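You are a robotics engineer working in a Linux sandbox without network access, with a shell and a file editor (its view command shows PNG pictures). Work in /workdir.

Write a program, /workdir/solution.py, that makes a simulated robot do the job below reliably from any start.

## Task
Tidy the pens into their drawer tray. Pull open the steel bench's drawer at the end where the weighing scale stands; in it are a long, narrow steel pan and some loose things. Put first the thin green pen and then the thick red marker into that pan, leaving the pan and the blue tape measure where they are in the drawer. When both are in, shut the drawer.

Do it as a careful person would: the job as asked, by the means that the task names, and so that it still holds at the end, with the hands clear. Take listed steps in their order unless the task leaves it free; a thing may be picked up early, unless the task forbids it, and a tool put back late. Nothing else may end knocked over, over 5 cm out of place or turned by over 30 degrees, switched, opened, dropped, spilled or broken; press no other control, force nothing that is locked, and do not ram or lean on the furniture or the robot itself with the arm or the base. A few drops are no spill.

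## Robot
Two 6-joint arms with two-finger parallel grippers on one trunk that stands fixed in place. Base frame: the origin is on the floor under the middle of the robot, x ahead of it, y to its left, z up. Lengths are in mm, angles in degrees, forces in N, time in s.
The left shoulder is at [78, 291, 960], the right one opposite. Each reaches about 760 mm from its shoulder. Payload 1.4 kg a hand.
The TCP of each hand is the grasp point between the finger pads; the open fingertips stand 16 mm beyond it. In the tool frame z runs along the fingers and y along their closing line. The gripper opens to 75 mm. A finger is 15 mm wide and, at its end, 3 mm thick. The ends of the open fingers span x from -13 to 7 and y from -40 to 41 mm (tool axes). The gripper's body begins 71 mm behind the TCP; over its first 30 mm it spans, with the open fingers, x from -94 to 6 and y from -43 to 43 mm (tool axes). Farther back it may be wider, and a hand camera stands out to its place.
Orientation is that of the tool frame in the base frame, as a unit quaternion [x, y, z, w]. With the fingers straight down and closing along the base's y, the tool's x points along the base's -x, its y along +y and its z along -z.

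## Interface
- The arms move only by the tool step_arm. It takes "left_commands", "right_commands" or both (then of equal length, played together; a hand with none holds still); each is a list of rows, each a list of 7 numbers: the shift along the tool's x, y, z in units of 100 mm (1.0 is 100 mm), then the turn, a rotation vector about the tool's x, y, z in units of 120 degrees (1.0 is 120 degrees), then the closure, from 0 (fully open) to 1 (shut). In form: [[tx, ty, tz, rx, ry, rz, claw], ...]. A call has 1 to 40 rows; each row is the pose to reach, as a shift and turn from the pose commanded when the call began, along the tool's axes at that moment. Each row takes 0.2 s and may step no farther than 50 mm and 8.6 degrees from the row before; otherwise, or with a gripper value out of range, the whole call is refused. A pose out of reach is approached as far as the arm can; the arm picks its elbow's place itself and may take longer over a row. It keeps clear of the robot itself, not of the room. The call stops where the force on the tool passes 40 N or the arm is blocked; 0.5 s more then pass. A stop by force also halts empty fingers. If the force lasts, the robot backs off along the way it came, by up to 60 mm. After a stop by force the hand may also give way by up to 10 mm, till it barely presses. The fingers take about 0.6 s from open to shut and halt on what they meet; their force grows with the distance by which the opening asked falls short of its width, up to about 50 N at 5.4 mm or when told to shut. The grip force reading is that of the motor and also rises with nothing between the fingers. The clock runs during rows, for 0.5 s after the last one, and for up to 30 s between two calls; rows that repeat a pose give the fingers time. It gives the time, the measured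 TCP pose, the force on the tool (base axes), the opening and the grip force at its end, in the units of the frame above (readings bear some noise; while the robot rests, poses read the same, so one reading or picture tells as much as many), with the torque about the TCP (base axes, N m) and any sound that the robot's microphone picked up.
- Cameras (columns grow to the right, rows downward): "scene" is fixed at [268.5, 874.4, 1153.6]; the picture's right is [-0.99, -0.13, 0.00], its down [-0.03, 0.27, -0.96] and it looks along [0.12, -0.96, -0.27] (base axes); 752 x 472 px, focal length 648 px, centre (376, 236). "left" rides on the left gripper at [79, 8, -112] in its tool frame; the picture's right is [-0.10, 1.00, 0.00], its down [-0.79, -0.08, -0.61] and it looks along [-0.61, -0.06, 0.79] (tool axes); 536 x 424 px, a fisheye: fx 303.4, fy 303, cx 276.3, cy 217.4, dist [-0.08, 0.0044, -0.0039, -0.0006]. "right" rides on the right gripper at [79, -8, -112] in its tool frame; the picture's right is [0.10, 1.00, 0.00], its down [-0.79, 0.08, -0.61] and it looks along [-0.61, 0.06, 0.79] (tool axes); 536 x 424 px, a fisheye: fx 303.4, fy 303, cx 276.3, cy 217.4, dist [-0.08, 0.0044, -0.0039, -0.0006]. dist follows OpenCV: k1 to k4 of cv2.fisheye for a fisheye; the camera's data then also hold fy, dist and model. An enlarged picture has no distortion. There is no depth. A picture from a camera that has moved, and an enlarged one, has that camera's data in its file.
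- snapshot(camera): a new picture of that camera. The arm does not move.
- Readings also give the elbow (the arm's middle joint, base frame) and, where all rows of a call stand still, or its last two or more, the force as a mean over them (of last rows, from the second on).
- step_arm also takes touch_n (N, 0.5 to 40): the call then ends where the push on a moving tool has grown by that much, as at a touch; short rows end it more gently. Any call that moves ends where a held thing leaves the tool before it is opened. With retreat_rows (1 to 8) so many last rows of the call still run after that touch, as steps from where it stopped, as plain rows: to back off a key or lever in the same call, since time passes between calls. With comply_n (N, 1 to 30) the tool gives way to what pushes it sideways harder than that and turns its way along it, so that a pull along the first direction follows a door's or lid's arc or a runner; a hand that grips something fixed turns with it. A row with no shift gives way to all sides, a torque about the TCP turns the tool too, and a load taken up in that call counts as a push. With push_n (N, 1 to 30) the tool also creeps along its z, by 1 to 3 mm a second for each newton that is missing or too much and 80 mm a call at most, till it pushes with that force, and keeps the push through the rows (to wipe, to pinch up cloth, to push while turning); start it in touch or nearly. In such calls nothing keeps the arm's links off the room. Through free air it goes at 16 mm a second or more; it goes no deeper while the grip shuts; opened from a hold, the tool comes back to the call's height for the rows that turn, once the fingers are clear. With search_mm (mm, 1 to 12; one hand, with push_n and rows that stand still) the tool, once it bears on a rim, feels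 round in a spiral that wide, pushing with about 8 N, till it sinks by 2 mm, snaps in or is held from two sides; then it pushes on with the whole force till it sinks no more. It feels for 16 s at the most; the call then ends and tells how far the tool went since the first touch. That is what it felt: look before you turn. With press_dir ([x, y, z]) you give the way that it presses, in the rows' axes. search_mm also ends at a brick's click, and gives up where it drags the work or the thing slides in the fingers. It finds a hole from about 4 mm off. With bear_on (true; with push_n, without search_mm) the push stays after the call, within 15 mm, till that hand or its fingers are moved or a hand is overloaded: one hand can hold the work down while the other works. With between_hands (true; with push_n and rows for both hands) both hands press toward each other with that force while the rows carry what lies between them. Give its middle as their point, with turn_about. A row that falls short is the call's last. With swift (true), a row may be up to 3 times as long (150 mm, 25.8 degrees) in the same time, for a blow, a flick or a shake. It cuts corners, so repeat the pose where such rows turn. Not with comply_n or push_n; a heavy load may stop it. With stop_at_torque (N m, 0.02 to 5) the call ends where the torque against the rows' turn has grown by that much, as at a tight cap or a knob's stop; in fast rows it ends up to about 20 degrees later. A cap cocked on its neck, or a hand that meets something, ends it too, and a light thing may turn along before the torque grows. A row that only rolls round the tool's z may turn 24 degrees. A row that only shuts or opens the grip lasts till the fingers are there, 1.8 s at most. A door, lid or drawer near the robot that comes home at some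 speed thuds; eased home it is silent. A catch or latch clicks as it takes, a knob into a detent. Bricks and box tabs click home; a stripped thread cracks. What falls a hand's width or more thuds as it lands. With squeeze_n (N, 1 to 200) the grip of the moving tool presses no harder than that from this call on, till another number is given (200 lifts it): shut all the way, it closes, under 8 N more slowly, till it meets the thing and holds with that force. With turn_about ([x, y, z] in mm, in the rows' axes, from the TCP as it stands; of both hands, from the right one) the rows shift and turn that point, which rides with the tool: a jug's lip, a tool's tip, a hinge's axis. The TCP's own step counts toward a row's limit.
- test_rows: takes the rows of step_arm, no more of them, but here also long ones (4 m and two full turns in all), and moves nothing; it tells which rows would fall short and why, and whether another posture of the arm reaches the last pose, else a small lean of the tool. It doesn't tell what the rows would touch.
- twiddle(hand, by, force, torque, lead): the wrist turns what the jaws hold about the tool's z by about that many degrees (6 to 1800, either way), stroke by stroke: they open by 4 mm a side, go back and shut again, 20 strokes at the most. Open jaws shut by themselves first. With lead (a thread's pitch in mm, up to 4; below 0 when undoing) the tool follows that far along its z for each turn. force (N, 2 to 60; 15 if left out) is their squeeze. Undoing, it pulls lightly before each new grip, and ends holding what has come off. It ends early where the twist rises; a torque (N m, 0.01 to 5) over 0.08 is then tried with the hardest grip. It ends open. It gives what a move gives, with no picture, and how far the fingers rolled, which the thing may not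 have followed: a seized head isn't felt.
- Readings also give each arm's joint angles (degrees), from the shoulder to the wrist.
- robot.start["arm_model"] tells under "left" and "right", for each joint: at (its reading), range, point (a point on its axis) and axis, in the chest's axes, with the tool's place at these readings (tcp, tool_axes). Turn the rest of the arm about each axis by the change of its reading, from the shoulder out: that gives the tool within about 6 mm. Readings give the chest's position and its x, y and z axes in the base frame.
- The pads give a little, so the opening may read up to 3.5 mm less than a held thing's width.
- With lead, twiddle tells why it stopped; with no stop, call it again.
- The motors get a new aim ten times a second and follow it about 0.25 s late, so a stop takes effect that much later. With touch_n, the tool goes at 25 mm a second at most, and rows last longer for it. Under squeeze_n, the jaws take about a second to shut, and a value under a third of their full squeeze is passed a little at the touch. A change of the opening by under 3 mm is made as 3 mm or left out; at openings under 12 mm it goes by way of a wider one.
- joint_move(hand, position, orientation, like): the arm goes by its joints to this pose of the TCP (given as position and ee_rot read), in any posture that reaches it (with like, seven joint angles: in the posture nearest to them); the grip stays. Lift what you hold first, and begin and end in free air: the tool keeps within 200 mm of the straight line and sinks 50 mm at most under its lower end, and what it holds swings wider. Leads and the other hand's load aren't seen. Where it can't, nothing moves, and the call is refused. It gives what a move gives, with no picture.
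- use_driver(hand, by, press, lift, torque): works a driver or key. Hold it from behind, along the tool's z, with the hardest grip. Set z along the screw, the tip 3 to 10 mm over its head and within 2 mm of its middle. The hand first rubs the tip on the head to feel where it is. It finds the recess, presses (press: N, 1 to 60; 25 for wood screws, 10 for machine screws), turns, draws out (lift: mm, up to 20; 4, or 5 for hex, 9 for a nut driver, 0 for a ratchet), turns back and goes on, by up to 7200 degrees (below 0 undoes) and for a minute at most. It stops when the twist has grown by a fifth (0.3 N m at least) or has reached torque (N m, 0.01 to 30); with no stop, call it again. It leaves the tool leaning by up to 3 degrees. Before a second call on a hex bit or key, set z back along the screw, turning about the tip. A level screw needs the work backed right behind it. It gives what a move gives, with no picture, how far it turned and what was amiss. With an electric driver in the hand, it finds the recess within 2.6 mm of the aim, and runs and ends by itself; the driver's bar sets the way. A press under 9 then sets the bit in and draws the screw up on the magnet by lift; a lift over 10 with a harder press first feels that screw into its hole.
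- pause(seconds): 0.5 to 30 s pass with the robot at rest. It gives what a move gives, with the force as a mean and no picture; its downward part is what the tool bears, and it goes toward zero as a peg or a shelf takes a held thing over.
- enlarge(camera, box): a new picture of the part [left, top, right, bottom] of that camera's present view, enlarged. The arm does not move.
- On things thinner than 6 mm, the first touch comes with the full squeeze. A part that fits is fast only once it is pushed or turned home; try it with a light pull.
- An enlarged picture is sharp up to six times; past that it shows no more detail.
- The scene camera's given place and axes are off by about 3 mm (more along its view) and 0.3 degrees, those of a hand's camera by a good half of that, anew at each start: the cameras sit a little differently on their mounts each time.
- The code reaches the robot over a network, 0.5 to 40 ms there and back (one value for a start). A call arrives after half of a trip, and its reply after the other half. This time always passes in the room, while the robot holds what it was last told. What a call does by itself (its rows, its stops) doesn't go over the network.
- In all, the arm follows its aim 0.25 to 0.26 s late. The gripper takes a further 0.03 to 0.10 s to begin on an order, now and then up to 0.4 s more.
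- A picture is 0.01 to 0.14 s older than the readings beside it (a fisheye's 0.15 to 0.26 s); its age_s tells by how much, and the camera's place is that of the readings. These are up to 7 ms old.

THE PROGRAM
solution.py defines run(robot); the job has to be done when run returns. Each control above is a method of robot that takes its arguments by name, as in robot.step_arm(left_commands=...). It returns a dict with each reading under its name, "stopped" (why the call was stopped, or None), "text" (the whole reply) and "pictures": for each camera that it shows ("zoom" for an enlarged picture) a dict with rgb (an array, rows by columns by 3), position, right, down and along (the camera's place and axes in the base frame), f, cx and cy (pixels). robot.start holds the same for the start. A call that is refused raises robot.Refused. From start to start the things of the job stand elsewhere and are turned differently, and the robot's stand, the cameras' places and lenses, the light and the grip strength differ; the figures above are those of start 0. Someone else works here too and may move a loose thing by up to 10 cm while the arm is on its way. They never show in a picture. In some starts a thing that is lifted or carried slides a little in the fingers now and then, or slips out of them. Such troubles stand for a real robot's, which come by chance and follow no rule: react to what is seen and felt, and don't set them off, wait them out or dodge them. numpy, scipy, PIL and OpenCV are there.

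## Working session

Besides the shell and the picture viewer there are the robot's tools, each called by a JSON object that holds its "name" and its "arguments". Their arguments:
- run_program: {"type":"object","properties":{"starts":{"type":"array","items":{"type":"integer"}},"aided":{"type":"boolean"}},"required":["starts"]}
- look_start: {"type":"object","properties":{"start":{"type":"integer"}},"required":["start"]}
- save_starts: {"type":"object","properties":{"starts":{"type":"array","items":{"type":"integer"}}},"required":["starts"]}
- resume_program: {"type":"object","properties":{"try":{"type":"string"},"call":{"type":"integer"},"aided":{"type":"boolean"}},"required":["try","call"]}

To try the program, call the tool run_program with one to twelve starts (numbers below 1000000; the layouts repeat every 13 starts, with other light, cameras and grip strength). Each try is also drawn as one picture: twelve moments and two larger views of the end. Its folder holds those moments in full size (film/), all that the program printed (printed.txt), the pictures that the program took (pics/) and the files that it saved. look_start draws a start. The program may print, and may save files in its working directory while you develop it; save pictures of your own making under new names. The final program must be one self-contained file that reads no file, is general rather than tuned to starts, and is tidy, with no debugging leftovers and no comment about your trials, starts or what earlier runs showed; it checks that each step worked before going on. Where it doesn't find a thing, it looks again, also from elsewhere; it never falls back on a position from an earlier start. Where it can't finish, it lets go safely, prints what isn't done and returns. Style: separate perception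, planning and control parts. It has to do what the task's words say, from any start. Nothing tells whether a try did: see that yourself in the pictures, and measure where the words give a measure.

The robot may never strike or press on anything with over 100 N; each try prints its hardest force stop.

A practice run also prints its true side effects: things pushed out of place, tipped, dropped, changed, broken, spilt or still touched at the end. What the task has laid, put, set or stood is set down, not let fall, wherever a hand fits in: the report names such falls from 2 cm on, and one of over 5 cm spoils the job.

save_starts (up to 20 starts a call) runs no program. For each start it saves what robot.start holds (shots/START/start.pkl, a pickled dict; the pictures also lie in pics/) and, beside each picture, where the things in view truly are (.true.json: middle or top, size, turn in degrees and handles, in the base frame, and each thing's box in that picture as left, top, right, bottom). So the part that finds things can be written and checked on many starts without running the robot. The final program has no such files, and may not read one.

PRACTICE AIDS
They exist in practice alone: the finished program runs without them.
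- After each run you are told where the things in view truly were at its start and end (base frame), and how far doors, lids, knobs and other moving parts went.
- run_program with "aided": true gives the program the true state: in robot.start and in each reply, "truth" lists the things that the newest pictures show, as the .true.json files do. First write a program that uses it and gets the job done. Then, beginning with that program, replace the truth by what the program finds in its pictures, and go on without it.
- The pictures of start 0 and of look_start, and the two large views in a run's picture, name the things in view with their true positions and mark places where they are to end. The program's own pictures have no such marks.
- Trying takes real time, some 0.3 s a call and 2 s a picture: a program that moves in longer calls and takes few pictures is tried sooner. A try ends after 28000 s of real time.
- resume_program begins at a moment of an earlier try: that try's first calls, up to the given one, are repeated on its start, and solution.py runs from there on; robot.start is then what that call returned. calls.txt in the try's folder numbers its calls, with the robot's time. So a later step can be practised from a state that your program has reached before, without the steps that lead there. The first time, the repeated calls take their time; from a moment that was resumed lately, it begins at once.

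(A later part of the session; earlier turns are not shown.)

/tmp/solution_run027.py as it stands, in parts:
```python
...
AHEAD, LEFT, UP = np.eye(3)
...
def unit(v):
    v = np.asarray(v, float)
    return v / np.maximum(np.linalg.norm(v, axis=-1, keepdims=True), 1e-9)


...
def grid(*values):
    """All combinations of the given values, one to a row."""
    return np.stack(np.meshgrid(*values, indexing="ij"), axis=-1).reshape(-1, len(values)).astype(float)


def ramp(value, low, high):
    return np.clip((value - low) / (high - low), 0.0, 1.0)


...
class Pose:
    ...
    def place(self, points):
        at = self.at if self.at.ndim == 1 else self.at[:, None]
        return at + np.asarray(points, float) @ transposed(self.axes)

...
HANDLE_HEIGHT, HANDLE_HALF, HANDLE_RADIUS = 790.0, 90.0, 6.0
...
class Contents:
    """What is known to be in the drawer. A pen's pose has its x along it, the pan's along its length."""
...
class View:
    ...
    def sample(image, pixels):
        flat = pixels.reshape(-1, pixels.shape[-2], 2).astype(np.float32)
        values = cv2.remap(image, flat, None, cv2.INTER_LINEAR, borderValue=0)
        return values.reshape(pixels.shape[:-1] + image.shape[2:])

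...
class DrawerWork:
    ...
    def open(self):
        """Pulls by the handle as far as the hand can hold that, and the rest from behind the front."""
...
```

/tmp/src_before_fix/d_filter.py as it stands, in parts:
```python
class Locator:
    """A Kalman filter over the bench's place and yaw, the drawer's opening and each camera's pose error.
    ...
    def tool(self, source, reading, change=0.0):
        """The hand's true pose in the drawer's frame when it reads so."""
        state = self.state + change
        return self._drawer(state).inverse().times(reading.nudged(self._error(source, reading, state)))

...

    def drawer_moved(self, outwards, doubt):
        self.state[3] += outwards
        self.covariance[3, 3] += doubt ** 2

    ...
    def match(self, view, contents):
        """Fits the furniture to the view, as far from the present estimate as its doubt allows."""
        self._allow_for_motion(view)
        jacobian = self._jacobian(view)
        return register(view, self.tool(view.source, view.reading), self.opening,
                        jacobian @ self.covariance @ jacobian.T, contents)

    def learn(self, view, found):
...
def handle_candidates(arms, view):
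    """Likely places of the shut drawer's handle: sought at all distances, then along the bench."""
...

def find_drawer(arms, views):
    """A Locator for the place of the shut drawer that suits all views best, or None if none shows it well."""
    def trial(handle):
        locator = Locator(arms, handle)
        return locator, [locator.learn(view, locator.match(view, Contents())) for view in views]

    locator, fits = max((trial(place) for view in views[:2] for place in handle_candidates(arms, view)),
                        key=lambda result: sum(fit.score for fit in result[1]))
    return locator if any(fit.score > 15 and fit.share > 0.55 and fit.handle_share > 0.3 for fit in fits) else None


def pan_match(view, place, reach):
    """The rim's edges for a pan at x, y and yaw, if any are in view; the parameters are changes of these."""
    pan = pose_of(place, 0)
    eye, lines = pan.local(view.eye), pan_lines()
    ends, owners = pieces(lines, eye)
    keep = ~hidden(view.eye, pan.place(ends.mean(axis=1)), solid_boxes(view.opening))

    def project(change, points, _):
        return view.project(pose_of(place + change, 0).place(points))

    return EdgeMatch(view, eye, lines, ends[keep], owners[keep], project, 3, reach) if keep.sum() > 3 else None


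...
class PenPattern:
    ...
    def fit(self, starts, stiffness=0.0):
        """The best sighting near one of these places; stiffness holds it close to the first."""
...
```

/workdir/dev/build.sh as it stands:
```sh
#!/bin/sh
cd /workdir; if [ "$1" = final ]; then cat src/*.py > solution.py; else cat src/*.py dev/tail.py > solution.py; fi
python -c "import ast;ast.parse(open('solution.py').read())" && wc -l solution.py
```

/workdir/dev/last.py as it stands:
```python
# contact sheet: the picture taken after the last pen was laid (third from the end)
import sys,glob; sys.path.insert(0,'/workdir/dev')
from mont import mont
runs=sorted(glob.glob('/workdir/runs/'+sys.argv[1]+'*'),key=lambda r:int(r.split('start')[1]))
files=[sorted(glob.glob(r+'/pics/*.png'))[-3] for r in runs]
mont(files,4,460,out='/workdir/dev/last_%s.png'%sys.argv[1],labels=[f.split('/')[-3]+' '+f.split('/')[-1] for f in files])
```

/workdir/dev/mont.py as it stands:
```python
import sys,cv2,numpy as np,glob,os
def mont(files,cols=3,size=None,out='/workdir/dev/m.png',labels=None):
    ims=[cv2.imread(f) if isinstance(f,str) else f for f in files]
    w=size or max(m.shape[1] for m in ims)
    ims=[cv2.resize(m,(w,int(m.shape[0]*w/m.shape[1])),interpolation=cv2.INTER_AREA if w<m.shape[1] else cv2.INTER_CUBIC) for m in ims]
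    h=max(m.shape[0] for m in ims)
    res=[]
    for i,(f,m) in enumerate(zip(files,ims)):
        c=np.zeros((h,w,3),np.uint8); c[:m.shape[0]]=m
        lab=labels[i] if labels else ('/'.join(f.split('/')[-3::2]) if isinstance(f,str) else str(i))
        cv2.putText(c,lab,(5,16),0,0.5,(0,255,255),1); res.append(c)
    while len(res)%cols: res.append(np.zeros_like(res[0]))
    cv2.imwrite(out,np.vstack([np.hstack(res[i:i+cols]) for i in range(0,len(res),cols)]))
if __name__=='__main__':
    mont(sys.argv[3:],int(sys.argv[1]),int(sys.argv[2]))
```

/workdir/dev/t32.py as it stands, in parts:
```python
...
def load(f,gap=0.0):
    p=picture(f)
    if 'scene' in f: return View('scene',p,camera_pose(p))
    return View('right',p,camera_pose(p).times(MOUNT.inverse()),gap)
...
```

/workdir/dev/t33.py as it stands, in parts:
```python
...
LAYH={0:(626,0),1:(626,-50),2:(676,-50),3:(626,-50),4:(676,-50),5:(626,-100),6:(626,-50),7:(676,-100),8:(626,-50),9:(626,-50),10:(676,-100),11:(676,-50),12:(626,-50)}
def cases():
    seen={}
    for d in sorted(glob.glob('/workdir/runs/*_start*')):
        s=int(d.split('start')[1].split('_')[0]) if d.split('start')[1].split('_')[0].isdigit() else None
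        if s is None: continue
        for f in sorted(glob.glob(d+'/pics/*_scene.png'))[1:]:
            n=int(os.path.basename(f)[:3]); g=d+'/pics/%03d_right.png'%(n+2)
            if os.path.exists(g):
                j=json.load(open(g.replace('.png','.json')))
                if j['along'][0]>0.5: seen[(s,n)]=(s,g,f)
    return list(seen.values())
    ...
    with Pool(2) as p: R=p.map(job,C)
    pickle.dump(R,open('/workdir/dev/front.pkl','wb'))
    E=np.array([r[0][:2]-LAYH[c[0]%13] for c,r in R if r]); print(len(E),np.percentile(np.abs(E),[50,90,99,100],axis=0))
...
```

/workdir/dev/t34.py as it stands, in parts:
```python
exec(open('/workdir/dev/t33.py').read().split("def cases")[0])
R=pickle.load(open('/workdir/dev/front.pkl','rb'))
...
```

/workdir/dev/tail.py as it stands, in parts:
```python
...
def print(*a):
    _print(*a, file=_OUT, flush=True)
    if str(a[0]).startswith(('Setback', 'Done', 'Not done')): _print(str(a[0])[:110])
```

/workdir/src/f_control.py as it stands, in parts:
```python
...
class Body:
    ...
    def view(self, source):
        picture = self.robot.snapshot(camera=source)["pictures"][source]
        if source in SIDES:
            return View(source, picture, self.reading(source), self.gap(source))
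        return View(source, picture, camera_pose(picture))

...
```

View /workdir/dev/strips.png

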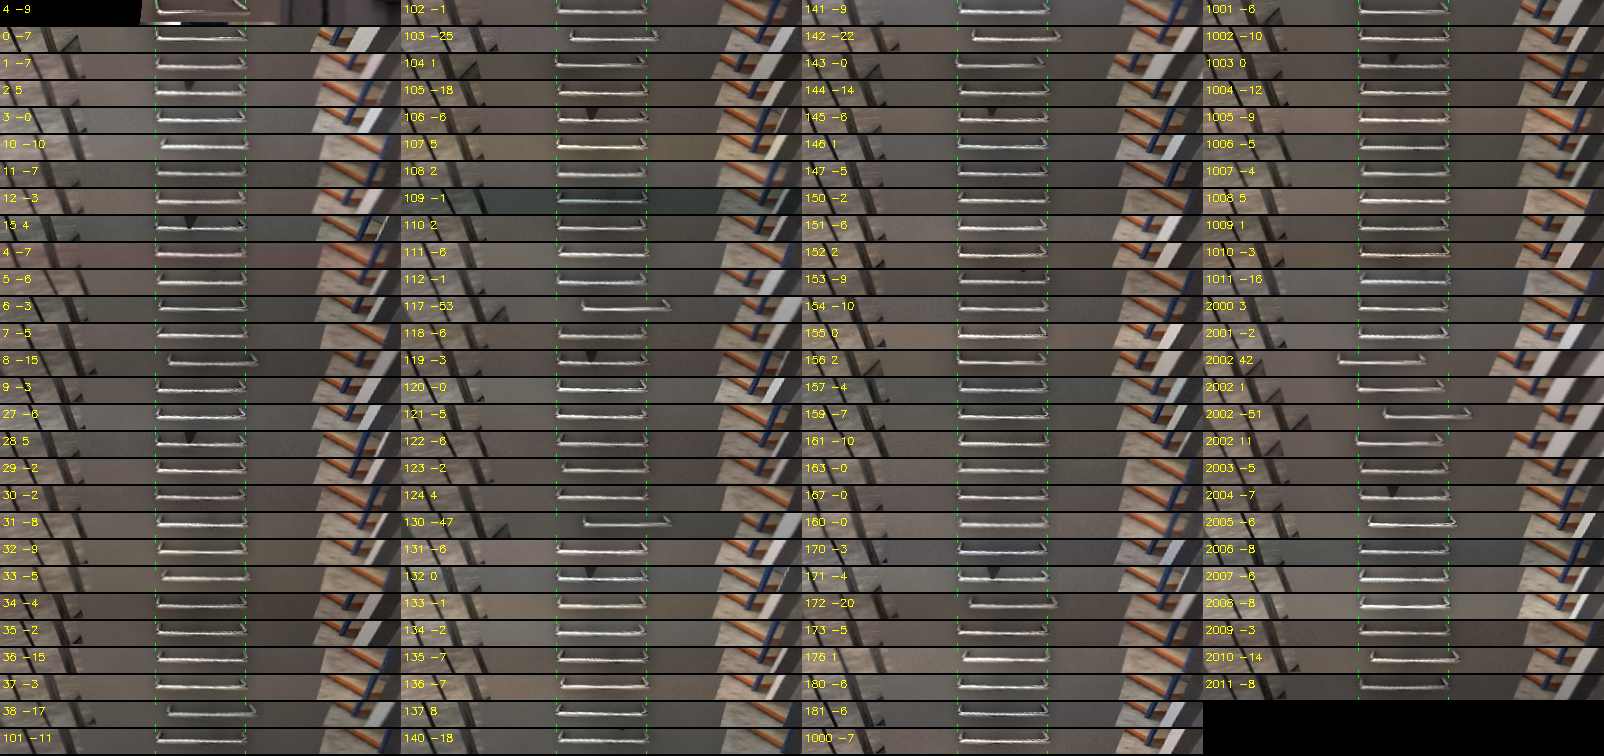

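```bash
cd /workdir && python - <<'E'
p='src/d_filter.py'; s=open(p).read()
old=s[s.index("def find_drawer(arms, views):"):s.index("def pan_match(")]
new='''def handle_offset(view, tool):
    """How far left of its place a front view shows the handle: a shiny bar with plain sheet beyond its ends."""
    ticks, middle = np.arange(-300, 301, 2.0), HANDLE_HEIGHT * UP
    across = unit(np.cross(LEFT, middle - tool.place(view.mount.at)))
    cells = grid(ticks, np.linspace(-2, 2, 13) * HANDLE_RADIUS).reshape(len(ticks), -1, 2)
    pixels = view.project(middle + cells @ [LEFT, across], tool)
    tones = view.sample(view.tone.mean(axis=2), pixels)
    shiny = ramp(np.ptp(tones, axis=1), 6, 16) * view.sample(view.free, pixels).min(axis=1)
    pattern = np.sign(HANDLE_HALF - np.abs(ticks[np.abs(ticks) < 2 * HANDLE_HALF]))
    scores = ndimage.gaussian_filter1d(np.correlate(shiny, pattern / np.sum(pattern > 0), "same"), 4)
    return ticks[np.argmax(scores)] if scores.max() > 0.5 else 0.0


def find_drawer(arms, views):
    """A Locator for the place of the shut drawer that suits all views best, or None if none shows it well.

    The long edges leave the place along the bench in doubt, so the handle in the first view settles that.
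    """
    def trial(handle):
        locator = Locator(arms, handle)
        return locator, [locator.learn(view, locator.match(view, Contents())) for view in views]

    locator, fits = max((trial(place) for view in views[:2] for place in handle_candidates(arms, view)),
                        key=lambda result: sum(fit.score for fit in result[1]))
    locator.bench_lies_further_left(handle_offset(views[0], locator.tool(views[0].source, views[0].reading)))
    return locator if any(fit.score > 15 and fit.share > 0.55 and fit.handle_share > 0.3 for fit in fits) else None


'''
s=s.replace(old,new)
s=s.replace('''    def drawer_moved(self, outwards, doubt):
''','''    def bench_lies_further_left(self, distance):
        self.state[1] += distance

    def drawer_moved(self, outwards, doubt):
''')
open(p,'w').write(s)
E
cat > dev/t35.py <<'E'
exec(open('/workdir/dev/t33.py').read().split("def cases")[0])
import inspect
src=open('/workdir/src/d_filter.py').read(); f=src[src.index('def handle_offset'):src.index('def find_drawer')]
exec(f.replace('def handle_offset','def ho').replace('return ticks[np.argmax(scores)] if scores.max() > 0.5 else 0.0','return ticks[np.argmax(scores)],scores.max()'))
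R=pickle.load(open('/workdir/dev/front.pkl','rb'))
out=[]
for c,r in R:
    v=load(c[1]); loc=Locator(ARMS,[0,0]); loc.state=r[0].copy()
    o,s=ho(v,loc.tool('right',v.reading)); e=r[0][1]-LAYH[c[0]%13][1]
    loc.bench_lies_further_left(o); o2,s2=ho(v,loc.tool('right',v.reading))
    out.append((c[0],e,o,s,e+o,o2))
out=np.array(out); np.set_printoptions(precision=2)
print(out[np.argsort(-np.abs(out[:,2]))][:18]); print('lowest scores\n',out[np.argsort(out[:,3])][:6])
print('before',np.percentile(np.abs(out[:,1]),[50,90,100]),'after',np.percentile(np.abs(out[:,4]),[50,90,100]),'second pass',np.abs(out[:,5]).max(),'mean',out[:,2][np.abs(out[:,2])<8].mean())
E
python dev/t35.py
```

```text
[[   4.     -8.93  -60.      0.49  -68.93    0.  ]
 [ 130.    -47.46   52.      0.94    4.54    0.  ]
 [ 117.    -52.63   50.      0.94   -2.63    0.  ]
 [2002.    -50.99   48.      0.94   -2.99    0.  ]
 [2002.     42.2   -44.      0.94   -1.8     0.  ]
 [ 142.    -21.66   28.      0.94    6.34    0.  ]
 [ 103.    -24.7    26.      0.94    1.3     0.  ]
 [  38.    -17.09   24.      0.94    6.91    0.  ]
 [   8.    -15.43   24.      0.94    8.57    0.  ]
 [2010.    -14.29   24.      0.94    9.71    0.  ]
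 [ 172.    -19.94   22.      0.94    2.06    0.  ]
 [2005.     -6.3    16.      0.94    9.7     0.  ]
 [  33.     -4.54   12.      0.94    7.46    0.  ]
 [ 123.     -1.51    8.      0.94    6.49    0.  ]
 [ 136.     -7.17    8.      0.94    0.83    0.  ]
 [  10.     -9.67    8.      0.94   -1.67    0.  ]
 [ 176.      1.08    8.      0.94    9.08    0.  ]
 [2002.     11.21   -8.      0.94    3.21    0.  ]]
lowest scores
 [[   4.     -8.93  -60.      0.49  -68.93    0.  ]
 [ 132.      0.13    2.      0.66    2.13    0.  ]
 [  15.      3.97    0.      0.66    3.97    0.  ]
 [1003.      0.38    2.      0.66    2.38    0.  ]
 [ 106.     -6.46    2.      0.67   -4.46    0.  ]
 [ 119.     -3.29    2.      0.67   -1.29    0.  ]]
before [ 5.54 15.52 52.63] after [ 3.72  8.4  68.93] second pass 0.0 mean 1.7173913043478262
```

```bash
cd /workdir && python - <<'E'
p='src/d_filter.py'; s=open(p).read()
s=s.replace("shiny = ramp(np.ptp(tones, axis=1), 6, 16) * view.sample(view.free, pixels).min(axis=1)","shiny = (ramp(np.ptp(tones, axis=1), 6, 16) - 0.5) * view.sample(view.free, pixels).min(axis=1)")
s=s.replace("if scores.max() > 0.5 else 0.0","if scores.max() > 0.62 else 0.0")
open(p,'w').write(s)
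p='dev/t35.py'; s=open(p).read(); s=s.replace("> 0.5 else","> 0.62 else"); open(p,'w').write(s)
E
python dev/t35.py | tail -9 && dev/build.sh final && awk 'length>120' solution.py && cp solution.py /tmp/solution_run029.py && python -m pyflakes solution.py 2>&1 | head
```

```text
 [2002.      1.49   -6.      0.93   -4.51    0.  ]]
lowest scores
 [[   4.     -8.93   -2.      0.28  -10.93    0.  ]
 [  15.      3.97    0.      0.79    3.97    0.  ]
 [ 132.      0.13    2.      0.79    2.13    0.  ]
 [1003.      0.38    2.      0.79    2.38    0.  ]
 [ 106.     -6.46    2.      0.8    -4.46    0.  ]
 [ 119.     -3.29    2.      0.8    -1.29    0.  ]]
before [ 5.54 15.52 52.63] after [ 3.72  8.4  15.79] second pass 0.0 mean 1.6774193548387097
1833 solution.py
python3.13: No module named pyflakes
```

{"name": "run_program", "arguments": {"starts": [3000,3001,3002,3003,3004,3005,3006,3007,3008,3009,3010,3011]}}

```text
start 3000: the program ran to its end; ended at 234 s after 110 calls; force stops 0; side effects: none; picture: runs/029_start3000/film.png
truly, at the start (base frame, mm): tool drawer middle [866.0, -100.0, 771.0], slid to 0.0 (shut 0.0, open 380.0)
truly, at the end (base frame, mm): tool drawer middle [866.0, -100.0, 771.0], slid to -0.0 (shut 0.0, open 380.0); pen middle [851.0, -205.0, 745.0], turned 97.0 degrees; small steel pan middle [840.0, -202.0, 767.0], turned -90.0 degrees; marker pen middle [815.0, -203.0, 748.0], turned 96.0 degrees
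truly, parts that move: tool drawer slides from 0 (shut) to 380 (open) mm: 0 at the start, 0 to 380 on the way, -0 at the end; bucket handle turns from 93 (shut) to -93 (open) degrees: 93 at the start, 93 to 93 on the way, 93 at the end
Done.

start 3001: the program ran to its end; ended at 229 s after 105 calls; force stops 0; side effects: none; picture: runs/029_start3001/film.png
truly, at the start (base frame, mm): tool drawer middle [866.0, -50.0, 771.0], slid to 0.0 (shut 0.0, open 380.0)
truly, at the end (base frame, mm): tool drawer middle [866.0, -50.0, 771.0], slid to -0.0 (shut 0.0, open 380.0); pen middle [931.0, -121.0, 743.0], turned 110.0 degrees; small steel pan middle [916.0, -144.0, 767.0], turned -67.0 degrees
truly, parts that move: tool drawer slides from 0 (shut) to 380 (open) mm: 0 at the start, 0 to 380 on the way, -0 at the end; bucket handle turns from 93 (shut) to -93 (open) degrees: 93 at the start, 93 to 93 on the way, 93 at the end
Done.

start 3002: the program ran to its end; ended at 227 s after 104 calls; force stops 0; side effects: none; picture: runs/029_start3002/film.png
truly, at the start (base frame, mm): tool drawer middle [816.0, -50.0, 771.0], slid to 0.0 (shut 0.0, open 380.0)
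truly, at the end (base frame, mm): tool drawer middle [816.0, -50.0, 771.0], slid to -0.0 (shut 0.0, open 380.0); pen middle [841.0, -129.0, 743.0], turned -72.0 degrees; small steel pan middle [836.0, -153.0, 767.0], turned 117.0 degrees
truly, parts that move: tool drawer slides from 0 (shut) to 380 (open) mm: 0 at the start, 0 to 380 on the way, -0 at the end; bucket handle turns from 93 (shut) to -93 (open) degrees: 93 at the start, 93 to 93 on the way, 93 at the end
Done.

start 3003: the program ran to its end; ended at 216 s after 103 calls; force stops 0; side effects: none; picture: runs/029_start3003/film.png
truly, at the start (base frame, mm): tool drawer middle [816.0, 0.0, 771.0], slid to 0.0 (shut 0.0, open 380.0)
truly, at the end (base frame, mm): tool drawer middle [816.0, 0.0, 771.0], slid to -0.0 (shut 0.0, open 380.0); pen middle [802.0, -96.0, 743.0], turned -90.0 degrees; small steel pan middle [790.0, -100.0, 767.0], turned -90.0 degrees; marker pen middle [762.0, -76.0, 747.0], turned -92.0 degrees
truly, parts that move: tool drawer slides from 0 (shut) to 380 (open) mm: 0 at the start, 0 to 380 on the way, -0 at the end; bucket handle turns from 93 (shut) to -93 (open) degrees: 93 at the start, 93 to 93 on the way, 93 at the end
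Done.

start 3004: the program ran to its end; ended at 225 s after 106 calls; force stops 0; side effects: none; picture: runs/029_start3004/film.png
truly, at the start (base frame, mm): tool drawer middle [816.0, -50.0, 771.0], slid to 0.0 (shut 0.0, open 380.0)
truly, at the end (base frame, mm): tool drawer middle [816.0, -50.0, 771.0], slid to -0.0 (shut 0.0, open 380.0); pen middle [851.0, -83.0, 744.0], turned -80.0 degrees; small steel pan middle [838.0, -111.0, 767.0], turned -72.0 degrees
truly, parts that move: tool drawer slides from 0 (shut) to 380 (open) mm: 0 at the start, 0 to 380 on the way, -0 at the end; bucket handle turns from 93 (shut) to -93 (open) degrees: 93 at the start, 93 to 93 on the way, 93 at the end
Done.

start 3005: the program ran to its end; ended at 201 s after 98 calls; force stops 0; side effects: none; picture: runs/029_start3005/film.png
truly, at the start (base frame, mm): tool drawer middle [866.0, -50.0, 771.0], slid to 0.0 (shut 0.0, open 380.0)
truly, at the end (base frame, mm): tool drawer middle [866.0, -50.0, 771.0], slid to -0.0 (shut 0.0, open 380.0)
truly, parts that move: tool drawer slides from 0 (shut) to 380 (open) mm: 0 at the start, 0 to 380 on the way, -0 at the end; bucket handle turns from 93 (shut) to -93 (open) degrees: 93 at the start, 93 to 93 on the way, 93 at the end
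Done.

start 3006: the program ran to its end; ended at 207 s after 100 calls; force stops 0; side effects: none; picture: runs/029_start3006/film.png
truly, at the start (base frame, mm): tool drawer middle [816.0, -50.0, 771.0], slid to 0.0 (shut 0.0, open 380.0)
truly, at the end (base frame, mm): tool drawer middle [816.0, -50.0, 771.0], slid to -0.0 (shut 0.0, open 380.0)
truly, parts that move: tool drawer slides from 0 (shut) to 380 (open) mm: 0 at the start, 0 to 380 on the way, -0 at the end; bucket handle turns from 93 (shut) to -93 (open) degrees: 93 at the start, 93 to 93 on the way, 93 at the end
Done.

start 3007: the program ran to its end; ended at 236 s after 108 calls; force stops 0; side effects: none; picture: runs/029_start3007/film.png
truly, at the start (base frame, mm): tool drawer middle [866.0, -50.0, 771.0], slid to 0.0 (shut 0.0, open 380.0)
truly, at the end (base frame, mm): tool drawer middle [866.0, -50.0, 771.0], slid to -0.0 (shut 0.0, open 380.0); pen middle [868.0, -142.0, 744.0], turned 93.0 degrees; small steel pan middle [840.0, -157.0, 767.0], turned -90.0 degrees; marker pen middle [822.0, -162.0, 747.0], turned -80.0 degrees
truly, parts that move: tool drawer slides from 0 (shut) to 380 (open) mm: 0 at the start, 0 to 380 on the way, -0 at the end; bucket handle turns from 93 (shut) to -93 (open) degrees: 93 at the start, 93 to 93 on the way, 93 at the end
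Done.

start 3008: the program ran to its end; ended at 219 s after 104 calls; force stops 0; side effects: none; picture: runs/029_start3008/film.png
truly, at the start (base frame, mm): tool drawer middle [816.0, -100.0, 771.0], slid to 0.0 (shut 0.0, open 380.0)
truly, at the end (base frame, mm): tool drawer middle [816.0, -100.0, 771.0], slid to -0.0 (shut 0.0, open 380.0); pen middle [751.0, -177.0, 745.0], turned 90.0 degrees; small steel pan middle [771.0, -180.0, 767.0], turned -90.0 degrees; marker pen middle [796.0, -169.0, 747.0], turned 84.0 degrees
truly, parts that move: tool drawer slides from 0 (shut) to 380 (open) mm: 0 at the start, 0 to 380 on the way, -0 at the end; bucket handle turns from 93 (shut) to -93 (open) degrees: 93 at the start, 93 to 93 on the way, 93 at the end
Done.

start 3009: the program ran to its end; ended at 209 s after 102 calls; force stops 0; side effects: none; picture: runs/029_start3009/film.png
truly, at the start (base frame, mm): tool drawer middle [816.0, -50.0, 771.0], slid to 0.0 (shut 0.0, open 380.0)
truly, at the end (base frame, mm): tool drawer middle [816.0, -50.0, 771.0], slid to -0.0 (shut 0.0, open 380.0)
truly, parts that move: tool drawer slides from 0 (shut) to 380 (open) mm: 0 at the start, 0 to 380 on the way, -0 at the end; bucket handle turns from 93 (shut) to -93 (open) degrees: 93 at the start, 93 to 93 on the way, 93 at the end
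Done.

start 3010: the program ran to its end; ended at 225 s after 108 calls; force stops 0; side effects: none; picture: runs/029_start3010/film.png
truly, at the start (base frame, mm): tool drawer middle [866.0, -100.0, 771.0], slid to 0.0 (shut 0.0, open 380.0)
truly, at the end (base frame, mm): tool drawer middle [866.0, -100.0, 771.0], slid to -0.0 (shut 0.0, open 380.0); pen middle [898.0, -276.0, 745.0], turned -13.0 degrees; small steel pan middle [879.0, -255.0, 767.0], turned 179.0 degrees; marker pen middle [875.0, -237.0, 747.0], turned -8.0 degrees
truly, parts that move: tool drawer slides from 0 (shut) to 380 (open) mm: 0 at the start, 0 to 380 on the way, -0 at the end; bucket handle turns from 93 (shut) to -93 (open) degrees: 93 at the start, 93 to 93 on the way, 93 at the end
Done.

start 3011: the program ran to its end; ended at 231 s after 106 calls; force stops 0; side effects: none; picture: runs/029_start3011/film.png
truly, at the start (base frame, mm): tool drawer middle [816.0, -50.0, 771.0], slid to 0.0 (shut 0.0, open 380.0)
truly, at the end (base frame, mm): tool drawer middle [816.0, -50.0, 771.0], slid to -0.0 (shut 0.0, open 380.0); pen middle [821.0, -137.0, 743.0], turned 86.0 degrees; small steel pan middle [790.0, -154.0, 767.0], turned -90.0 degrees; marker pen middle [765.0, -160.0, 747.0], turned -76.0 degrees
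truly, parts that move: tool drawer slides from 0 (shut) to 380 (open) mm: 0 at the start, 0 to 380 on the way, -0 at the end; bucket handle turns from 93 (shut) to -93 (open) degrees: 93 at the start, 93 to 93 on the way, 93 at the end
Done.
```

```bash
cd /workdir && python dev/last.py 029; for d in runs/029_*; do echo "$d: $(cat $d/printed.txt | tr '\n' '|')"; done; cmp solution.py /tmp/solution_run029.py && echo same
```

```text
runs/029_start3000: Done.|
runs/029_start3001: Done.|
runs/029_start3002: Done.|
runs/029_start3003: Done.|
runs/029_start3004: Done.|
runs/029_start3005: Done.|
runs/029_start3006: Done.|
runs/029_start3007: Done.|
runs/029_start3008: Done.|
runs/029_start3009: Done.|
runs/029_start3010: Done.|
runs/029_start3011: Done.|
same
```

View /workdir/dev/last_029.png

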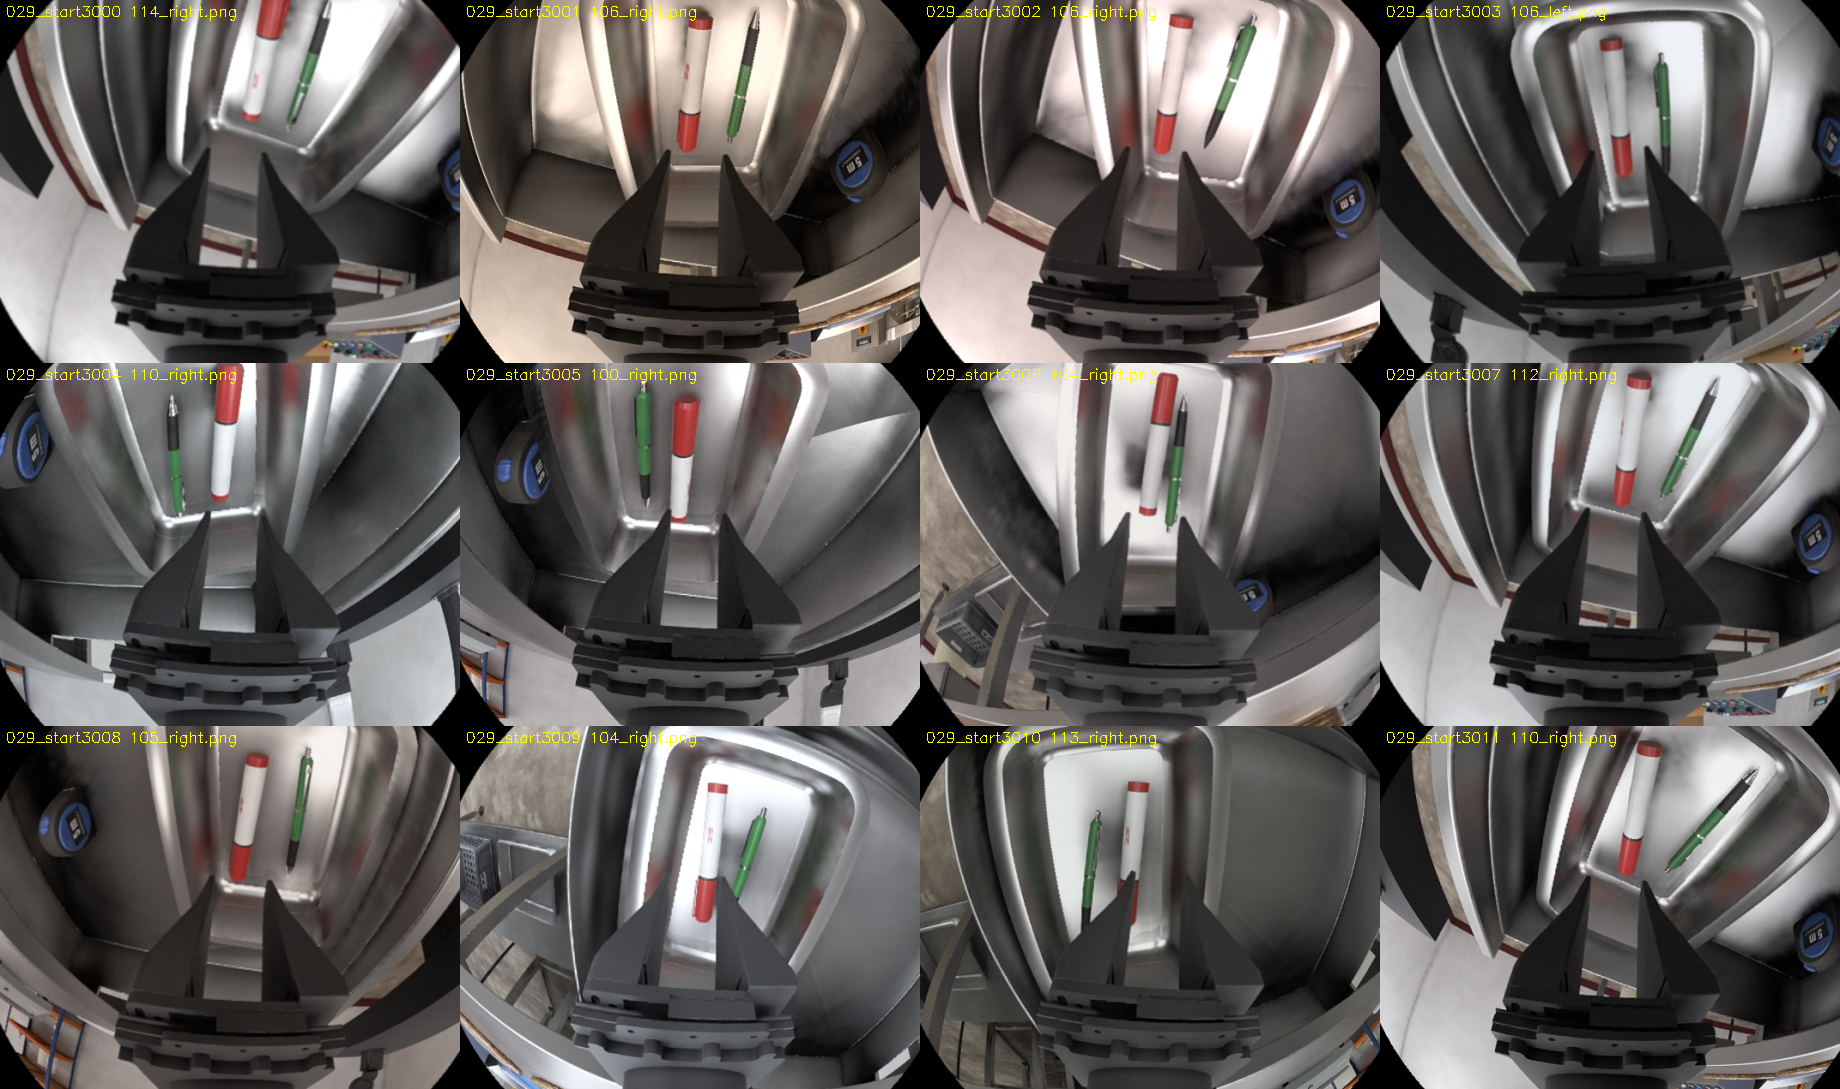

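{"name": "run_program", "arguments": {"starts": [2002,3012,3016,3029,4000,4001,4002,4003,4005,4007,4009,4011]}}

```text
start 2002: the program ran to its end; ended at 213 s after 100 calls; force stops 0; side effects: none; picture: runs/030_start2002/film.png
truly, at the start (base frame, mm): tool drawer middle [816.0, 0.0, 771.0], slid to 0.0 (shut 0.0, open 380.0)
truly, at the end (base frame, mm): tool drawer middle [816.0, 0.0, 771.0], slid to -0.0 (shut 0.0, open 380.0); pen middle [805.0, -100.0, 743.0], turned -91.0 degrees; small steel pan middle [790.0, -100.0, 767.0], turned -90.0 degrees; marker pen middle [770.0, -79.0, 748.0], turned -92.0 degrees
truly, parts that move: tool drawer slides from 0 (shut) to 380 (open) mm: 0 at the start, 0 to 380 on the way, -0 at the end; bucket handle turns from 93 (shut) to -93 (open) degrees: 93 at the start, 93 to 93 on the way, 93 at the end
Done.

start 3012: the program ran to its end; ended at 201 s after 97 calls; force stops 0; side effects: none; picture: runs/030_start3012/film.png
truly, at the start (base frame, mm): tool drawer middle [816.0, -50.0, 771.0], slid to 0.0 (shut 0.0, open 380.0)
truly, at the end (base frame, mm): tool drawer middle [816.0, -50.0, 771.0], slid to -0.0 (shut 0.0, open 380.0)
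truly, parts that move: tool drawer slides from 0 (shut) to 380 (open) mm: 0 at the start, 0 to 380 on the way, -0 at the end; bucket handle turns from 93 (shut) to -93 (open) degrees: 93 at the start, 93 to 93 on the way, 93 at the end
Done.

start 3016: the program ran to its end; ended at 222 s after 103 calls; force stops 0; side effects: none; picture: runs/030_start3016/film.png
truly, at the start (base frame, mm): tool drawer middle [816.0, 0.0, 771.0], slid to 0.0 (shut 0.0, open 380.0)
truly, at the end (base frame, mm): tool drawer middle [816.0, 0.0, 771.0], slid to -0.0 (shut 0.0, open 380.0); pen middle [804.0, -101.0, 743.0], turned -90.0 degrees; small steel pan middle [790.0, -100.0, 767.0], turned -90.0 degrees; marker pen middle [765.0, -79.0, 747.0], turned -92.0 degrees
truly, parts that move: tool drawer slides from 0 (shut) to 380 (open) mm: 0 at the start, 0 to 380 on the way, -0 at the end; bucket handle turns from 93 (shut) to -93 (open) degrees: 93 at the start, 93 to 93 on the way, 93 at the end
Done.

start 3029: the program ran to its end; ended at 219 s after 102 calls; force stops 0; side effects: none; picture: runs/030_start3029/film.png
truly, at the start (base frame, mm): tool drawer middle [816.0, 0.0, 771.0], slid to 0.0 (shut 0.0, open 380.0)
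truly, at the end (base frame, mm): tool drawer middle [816.0, 0.0, 771.0], slid to -0.0 (shut 0.0, open 380.0); pen middle [806.0, -101.0, 744.0], turned -90.0 degrees; small steel pan middle [790.0, -100.0, 767.0], turned -90.0 degrees; marker pen middle [771.0, -79.0, 748.0], turned -93.0 degrees
truly, parts that move: tool drawer slides from 0 (shut) to 380 (open) mm: 0 at the start, 0 to 380 on the way, -0 at the end; bucket handle turns from 93 (shut) to -93 (open) degrees: 93 at the start, 93 to 93 on the way, 93 at the end
Done.

start 4000: the program ran to its end; ended at 195 s after 94 calls; force stops 0; side effects: none; picture: runs/030_start4000/film.png
truly, at the start (base frame, mm): tool drawer middle [816.0, -50.0, 771.0], slid to 0.0 (shut 0.0, open 380.0)
truly, at the end (base frame, mm): tool drawer middle [816.0, -50.0, 771.0], slid to -0.0 (shut 0.0, open 380.0)
truly, parts that move: tool drawer slides from 0 (shut) to 380 (open) mm: 0 at the start, 0 to 380 on the way, -0 at the end; bucket handle turns from 93 (shut) to -93 (open) degrees: 93 at the start, 93 to 93 on the way, 93 at the end
Done.

start 4001: the program ran to its end; ended at 245 s after 116 calls; force stops 1, the hardest at 40 N; side effects: none; picture: runs/030_start4001/film.png
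truly, at the start (base frame, mm): tool drawer middle [866.0, -100.0, 771.0], slid to 0.0 (shut 0.0, open 380.0)
truly, at the end (base frame, mm): tool drawer middle [866.0, -100.0, 771.0], slid to -0.0 (shut 0.0, open 380.0); pen middle [844.0, -205.0, 743.0], turned 97.0 degrees; small steel pan middle [820.0, -202.0, 767.0], turned -90.0 degrees; marker pen middle [803.0, -204.0, 748.0], turned 98.0 degrees
truly, parts that move: tool drawer slides from 0 (shut) to 380 (open) mm: 0 at the start, 0 to 380 on the way, -0 at the end; bucket handle turns from 93 (shut) to -93 (open) degrees: 93 at the start, 93 to 93 on the way, 93 at the end
Setback: the drawer is not home
Done.

start 4002: the program ran to its end; ended at 228 s after 104 calls; force stops 0; side effects: none; picture: runs/030_start4002/film.png
truly, at the start (base frame, mm): tool drawer middle [866.0, -50.0, 771.0], slid to 0.0 (shut 0.0, open 380.0)
truly, at the end (base frame, mm): tool drawer middle [866.0, -50.0, 771.0], slid to -0.0 (shut 0.0, open 380.0); pen middle [926.0, -122.0, 744.0], turned 110.0 degrees; small steel pan middle [915.0, -144.0, 767.0], turned -67.0 degrees; marker pen middle [893.0, -148.0, 747.0], turned -71.0 degrees
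truly, parts that move: tool drawer slides from 0 (shut) to 380 (open) mm: 0 at the start, 0 to 380 on the way, -0 at the end; bucket handle turns from 93 (shut) to -93 (open) degrees: 93 at the start, 93 to 93 on the way, 93 at the end
Done.

start 4003: the program ran to its end; ended at 233 s after 108 calls; force stops 0; side effects: none; picture: runs/030_start4003/film.png
truly, at the start (base frame, mm): tool drawer middle [816.0, -50.0, 771.0], slid to 0.0 (shut 0.0, open 380.0)
truly, at the end (base frame, mm): tool drawer middle [816.0, -50.0, 771.0], slid to -0.0 (shut 0.0, open 380.0); pen middle [840.0, -123.0, 744.0], turned -72.0 degrees; small steel pan middle [836.0, -153.0, 767.0], turned 117.0 degrees
truly, parts that move: tool drawer slides from 0 (shut) to 380 (open) mm: 0 at the start, 0 to 380 on the way, -0 at the end; bucket handle turns from 93 (shut) to -93 (open) degrees: 93 at the start, 93 to 93 on the way, 93 at the end
Done.

start 4005: the program ran to its end; ended at 221 s after 105 calls; force stops 0; side effects: none; picture: runs/030_start4005/film.png
truly, at the start (base frame, mm): tool drawer middle [816.0, -50.0, 771.0], slid to 0.0 (shut 0.0, open 380.0)
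truly, at the end (base frame, mm): tool drawer middle [816.0, -50.0, 771.0], slid to -0.0 (shut 0.0, open 380.0); pen middle [847.0, -82.0, 743.0], turned -81.0 degrees; small steel pan middle [838.0, -111.0, 767.0], turned -72.0 degrees
truly, parts that move: tool drawer slides from 0 (shut) to 380 (open) mm: 0 at the start, 0 to 380 on the way, -0 at the end; bucket handle turns from 93 (shut) to -93 (open) degrees: 93 at the start, 93 to 93 on the way, 93 at the end
Done.

start 4007: the program ran to its end; ended at 201 s after 100 calls; force stops 0; side effects: none; picture: runs/030_start4007/film.png
truly, at the start (base frame, mm): tool drawer middle [816.0, -50.0, 771.0], slid to 0.0 (shut 0.0, open 380.0)
truly, at the end (base frame, mm): tool drawer middle [816.0, -50.0, 771.0], slid to -0.0 (shut 0.0, open 380.0)
truly, parts that move: tool drawer slides from 0 (shut) to 380 (open) mm: 0 at the start, 0 to 380 on the way, -0 at the end; bucket handle turns from 93 (shut) to -93 (open) degrees: 93 at the start, 93 to 93 on the way, 93 at the end
Done.

start 4009: the program ran to its end; ended at 221 s after 106 calls; force stops 0; side effects: none; picture: runs/030_start4009/film.png
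truly, at the start (base frame, mm): tool drawer middle [816.0, -100.0, 771.0], slid to 0.0 (shut 0.0, open 380.0)
truly, at the end (base frame, mm): tool drawer middle [816.0, -100.0, 771.0], slid to -0.0 (shut 0.0, open 380.0); pen middle [736.0, -178.0, 744.0], turned 90.0 degrees; small steel pan middle [771.0, -180.0, 767.0], turned -90.0 degrees; marker pen middle [785.0, -173.0, 748.0], turned 78.0 degrees
truly, parts that move: tool drawer slides from 0 (shut) to 380 (open) mm: 0 at the start, 0 to 380 on the way, -0 at the end; bucket handle turns from 93 (shut) to -93 (open) degrees: 93 at the start, 93 to 93 on the way, 93 at the end
Done.

start 4011: the program ran to its end; ended at 242 s after 115 calls; force stops 1, the hardest at 40 N; side effects: none; picture: runs/030_start4011/film.png
truly, at the start (base frame, mm): tool drawer middle [866.0, -100.0, 771.0], slid to 0.0 (shut 0.0, open 380.0)
truly, at the end (base frame, mm): tool drawer middle [866.0, -100.0, 771.0], slid to -0.0 (shut 0.0, open 380.0); pen middle [899.0, -278.0, 745.0], turned -14.0 degrees; small steel pan middle [879.0, -255.0, 767.0], turned 179.0 degrees; marker pen middle [877.0, -235.0, 748.0], turned -8.0 degrees
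truly, parts that move: tool drawer slides from 0 (shut) to 380 (open) mm: 0 at the start, 0 to 380 on the way, -0 at the end; bucket handle turns from 93 (shut) to -93 (open) degrees: 93 at the start, 93 to 93 on the way, 93 at the end
Setback: the drawer is not home
Done.
```

```bash
cd /workdir && python dev/last.py 030; tail -32 runs/030_start4001/calls.txt | cut -c1-260; echo; tail -30 runs/030_start4011/calls.txt | cut -c1-260; ls runs/030_start4001 runs/030_start4001/pics | tail -30; sed -n 60,122p src/e_plan.py
```

```text
85 182.4 s step_arm
86 184.3 s step_arm
87 185.7 s step_arm
88 186.8 s step_arm
89 189.5 s step_arm
90 189.6 s snapshot
91 192.2 s step_arm
92 196.0 s step_arm
93 199.6 s step_arm
94 199.6 s snapshot
95 202.1 s step_arm
96 204.4 s step_arm
97 208.9 s step_arm
98 211.6 s step_arm
99 212.4 s step_arm
100 212.4 s snapshot
101 214.1 s step_arm
102 216.6 s step_arm
103 216.7 s snapshot
104 218.9 s step_arm
105 223.5 s step_arm
106 227.8 s step_arm
107 230.3 s step_arm
108 231.5 s step_arm
109 232.6 s step_arm
110 233.7 s step_arm
111 234.8 s step_arm
112 236.8 s step_arm
113 238.5 s step_arm
114 238.5 s snapshot
115 242.1 s step_arm
116 245.0 s step_arm

86 185.6 s step_arm
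87 188.4 s step_arm
88 188.4 s snapshot
89 191.3 s step_arm
90 195.9 s step_arm
91 195.9 s snapshot
92 198.2 s step_arm
93 199.3 s step_arm
94 201.3 s step_arm
95 205.8 s step_arm
96 208.4 s step_arm
97 209.1 s step_arm
98 209.1 s snapshot
99 210.7 s step_arm
100 213.1 s step_arm
101 213.1 s snapshot
102 215.4 s step_arm
103 219.9 s step_arm
104 224.3 s step_arm
105 226.6 s step_arm
106 227.7 s step_arm
107 228.9 s step_arm
108 230.0 s step_arm
109 231.1 s step_arm
110 232.3 s step_arm
111 234.2 s step_arm
112 235.9 s step_arm
113 236.0 s snapshot
114 239.2 s step_arm
115 242.1 s step_arm
048_right.json
048_right.png
051_right.json
051_right.png
058_left.json
058_left.png
064_right.json
064_right.png
066_right.json
066_right.png
078_right.json
078_right.png
085_right.json
085_right.png
090_right.json
090_right.png
093_right.json
093_right.png
106_right.json
106_right.png
114_right.json
114_right.png
119_right.json
119_right.png
126_right.json
126_right.png
129_right.json
129_right.png
142_right.json
142_right.png
        hand = np.arctan2(np.sum(poses.axes[:, :, 2] * outward, axis=1), poses.axes[:, 2, 2]) % (2 * np.pi)
        upper, fore, last = self.lengths
        ahead = np.hypot(wrist[:, 0], wrist[:, 1]) - last * np.sin(hand) - self.shoulder[0]
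        above = wrist[:, 2] - last * np.cos(hand) - self.shoulder[1]
        span = np.hypot(ahead, above)
        bend = np.arccos(np.clip((span ** 2 - upper ** 2 - fore ** 2) / (2 * upper * fore), -1, 1))
        first = np.arctan2(ahead, above) - np.arctan2(fore * np.sin(bend), upper + fore * np.cos(bend))
        pitch = np.degrees(np.column_stack([first, first + bend, hand])) - self.pitches
        rest = transposed(turn(UP, yaw) @ turn(self.axes[1], pitch[:, 2])) @ poses.axes @ self.tool.T
        yaw_axis, roll_axis = self.axes[4:]
        across = np.cross(yaw_axis, roll_axis)
        swing = np.degrees(np.arctan2(rest @ roll_axis @ across, rest @ roll_axis @ roll_axis))
        rolled = transposed(turn(yaw_axis, swing)) @ rest @ yaw_axis
        roll = np.degrees(np.arctan2(-rolled @ across, rolled @ yaw_axis))
        joints = self.at + np.column_stack([yaw * self.axes[0][2], np.diff(pitch, prepend=0.0), swing, roll])
        middle = self.limits.mean(axis=1)
        joints = middle + wrap(joints - middle)
        spare = np.minimum(joints - self.limits[:, 0], self.limits[:, 1] - joints).min(axis=1)
        return joints, np.minimum(spare, (upper + fore - span) / 2)


def facing_drawer(pitch):
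    """Tool axes that point at the drawer's front, this far below level, with one finger over the other."""
    return turn(LEFT, pitch) @ np.column_stack([-LEFT, -UP, AHEAD])


def handle_pose(back=0.0):
    """The hand round the handle's bar, or so far back from there."""
    axes = facing_drawer(42)
    return Pose(np.array([0, -40, HANDLE_HEIGHT]) + (3 - back) * axes[:, 2], axes)


@dataclass(frozen=True)
class Stroke:
    """A move of the drawer to one end of its travel by the shut fingertips, which bear on its front."""
    tips: tuple
    way: int            # along x
    pitches: tuple      # of the hand, with the handle near the robot and far from it
    end: float          # the opening there
    force: float        # with which it is pressed to that end
    gentle: float       # how far before that end the small steps begin
    step: float         # their length

    def poses(self, leads, handle_x):
        """The hand with its fingertips so far beyond where they bear."""
        shifts = self.way * np.asarray(leads)
        axes = facing_drawer(np.interp(handle_x + shifts, (240, 470), self.pitches))
        return Pose(self.tips + np.multiply.outer(shifts, AHEAD) - FINGERTIP * axes[..., 2], axes)

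    def lead(self, tool):
        return self.way * (tool.place(FINGERTIP * UP)[0] - self.tips[0])


DRAW_OUT = Stroke((WALL_FRONT + 6, -170, WALL_TOP - 12), -1, (110, 77), TRAVEL, 0.0, 0.0, 4.0)
PUSH_HOME = Stroke((PANEL_FRONT - 2, -70, HANDLE_HEIGHT + 35), 1, (78, 20), 0.0, 23.0, 11.0, 2.5)


def resting_pose(side):
    """Where an idle hand waits, in the base frame."""
    return Pose(np.array([250.0, 430.0 * SIDES[side], 990.0]), turn(UP, 30 * SIDES[side]) @ FINGERS_DOWN)


def front_viewpoints():
```

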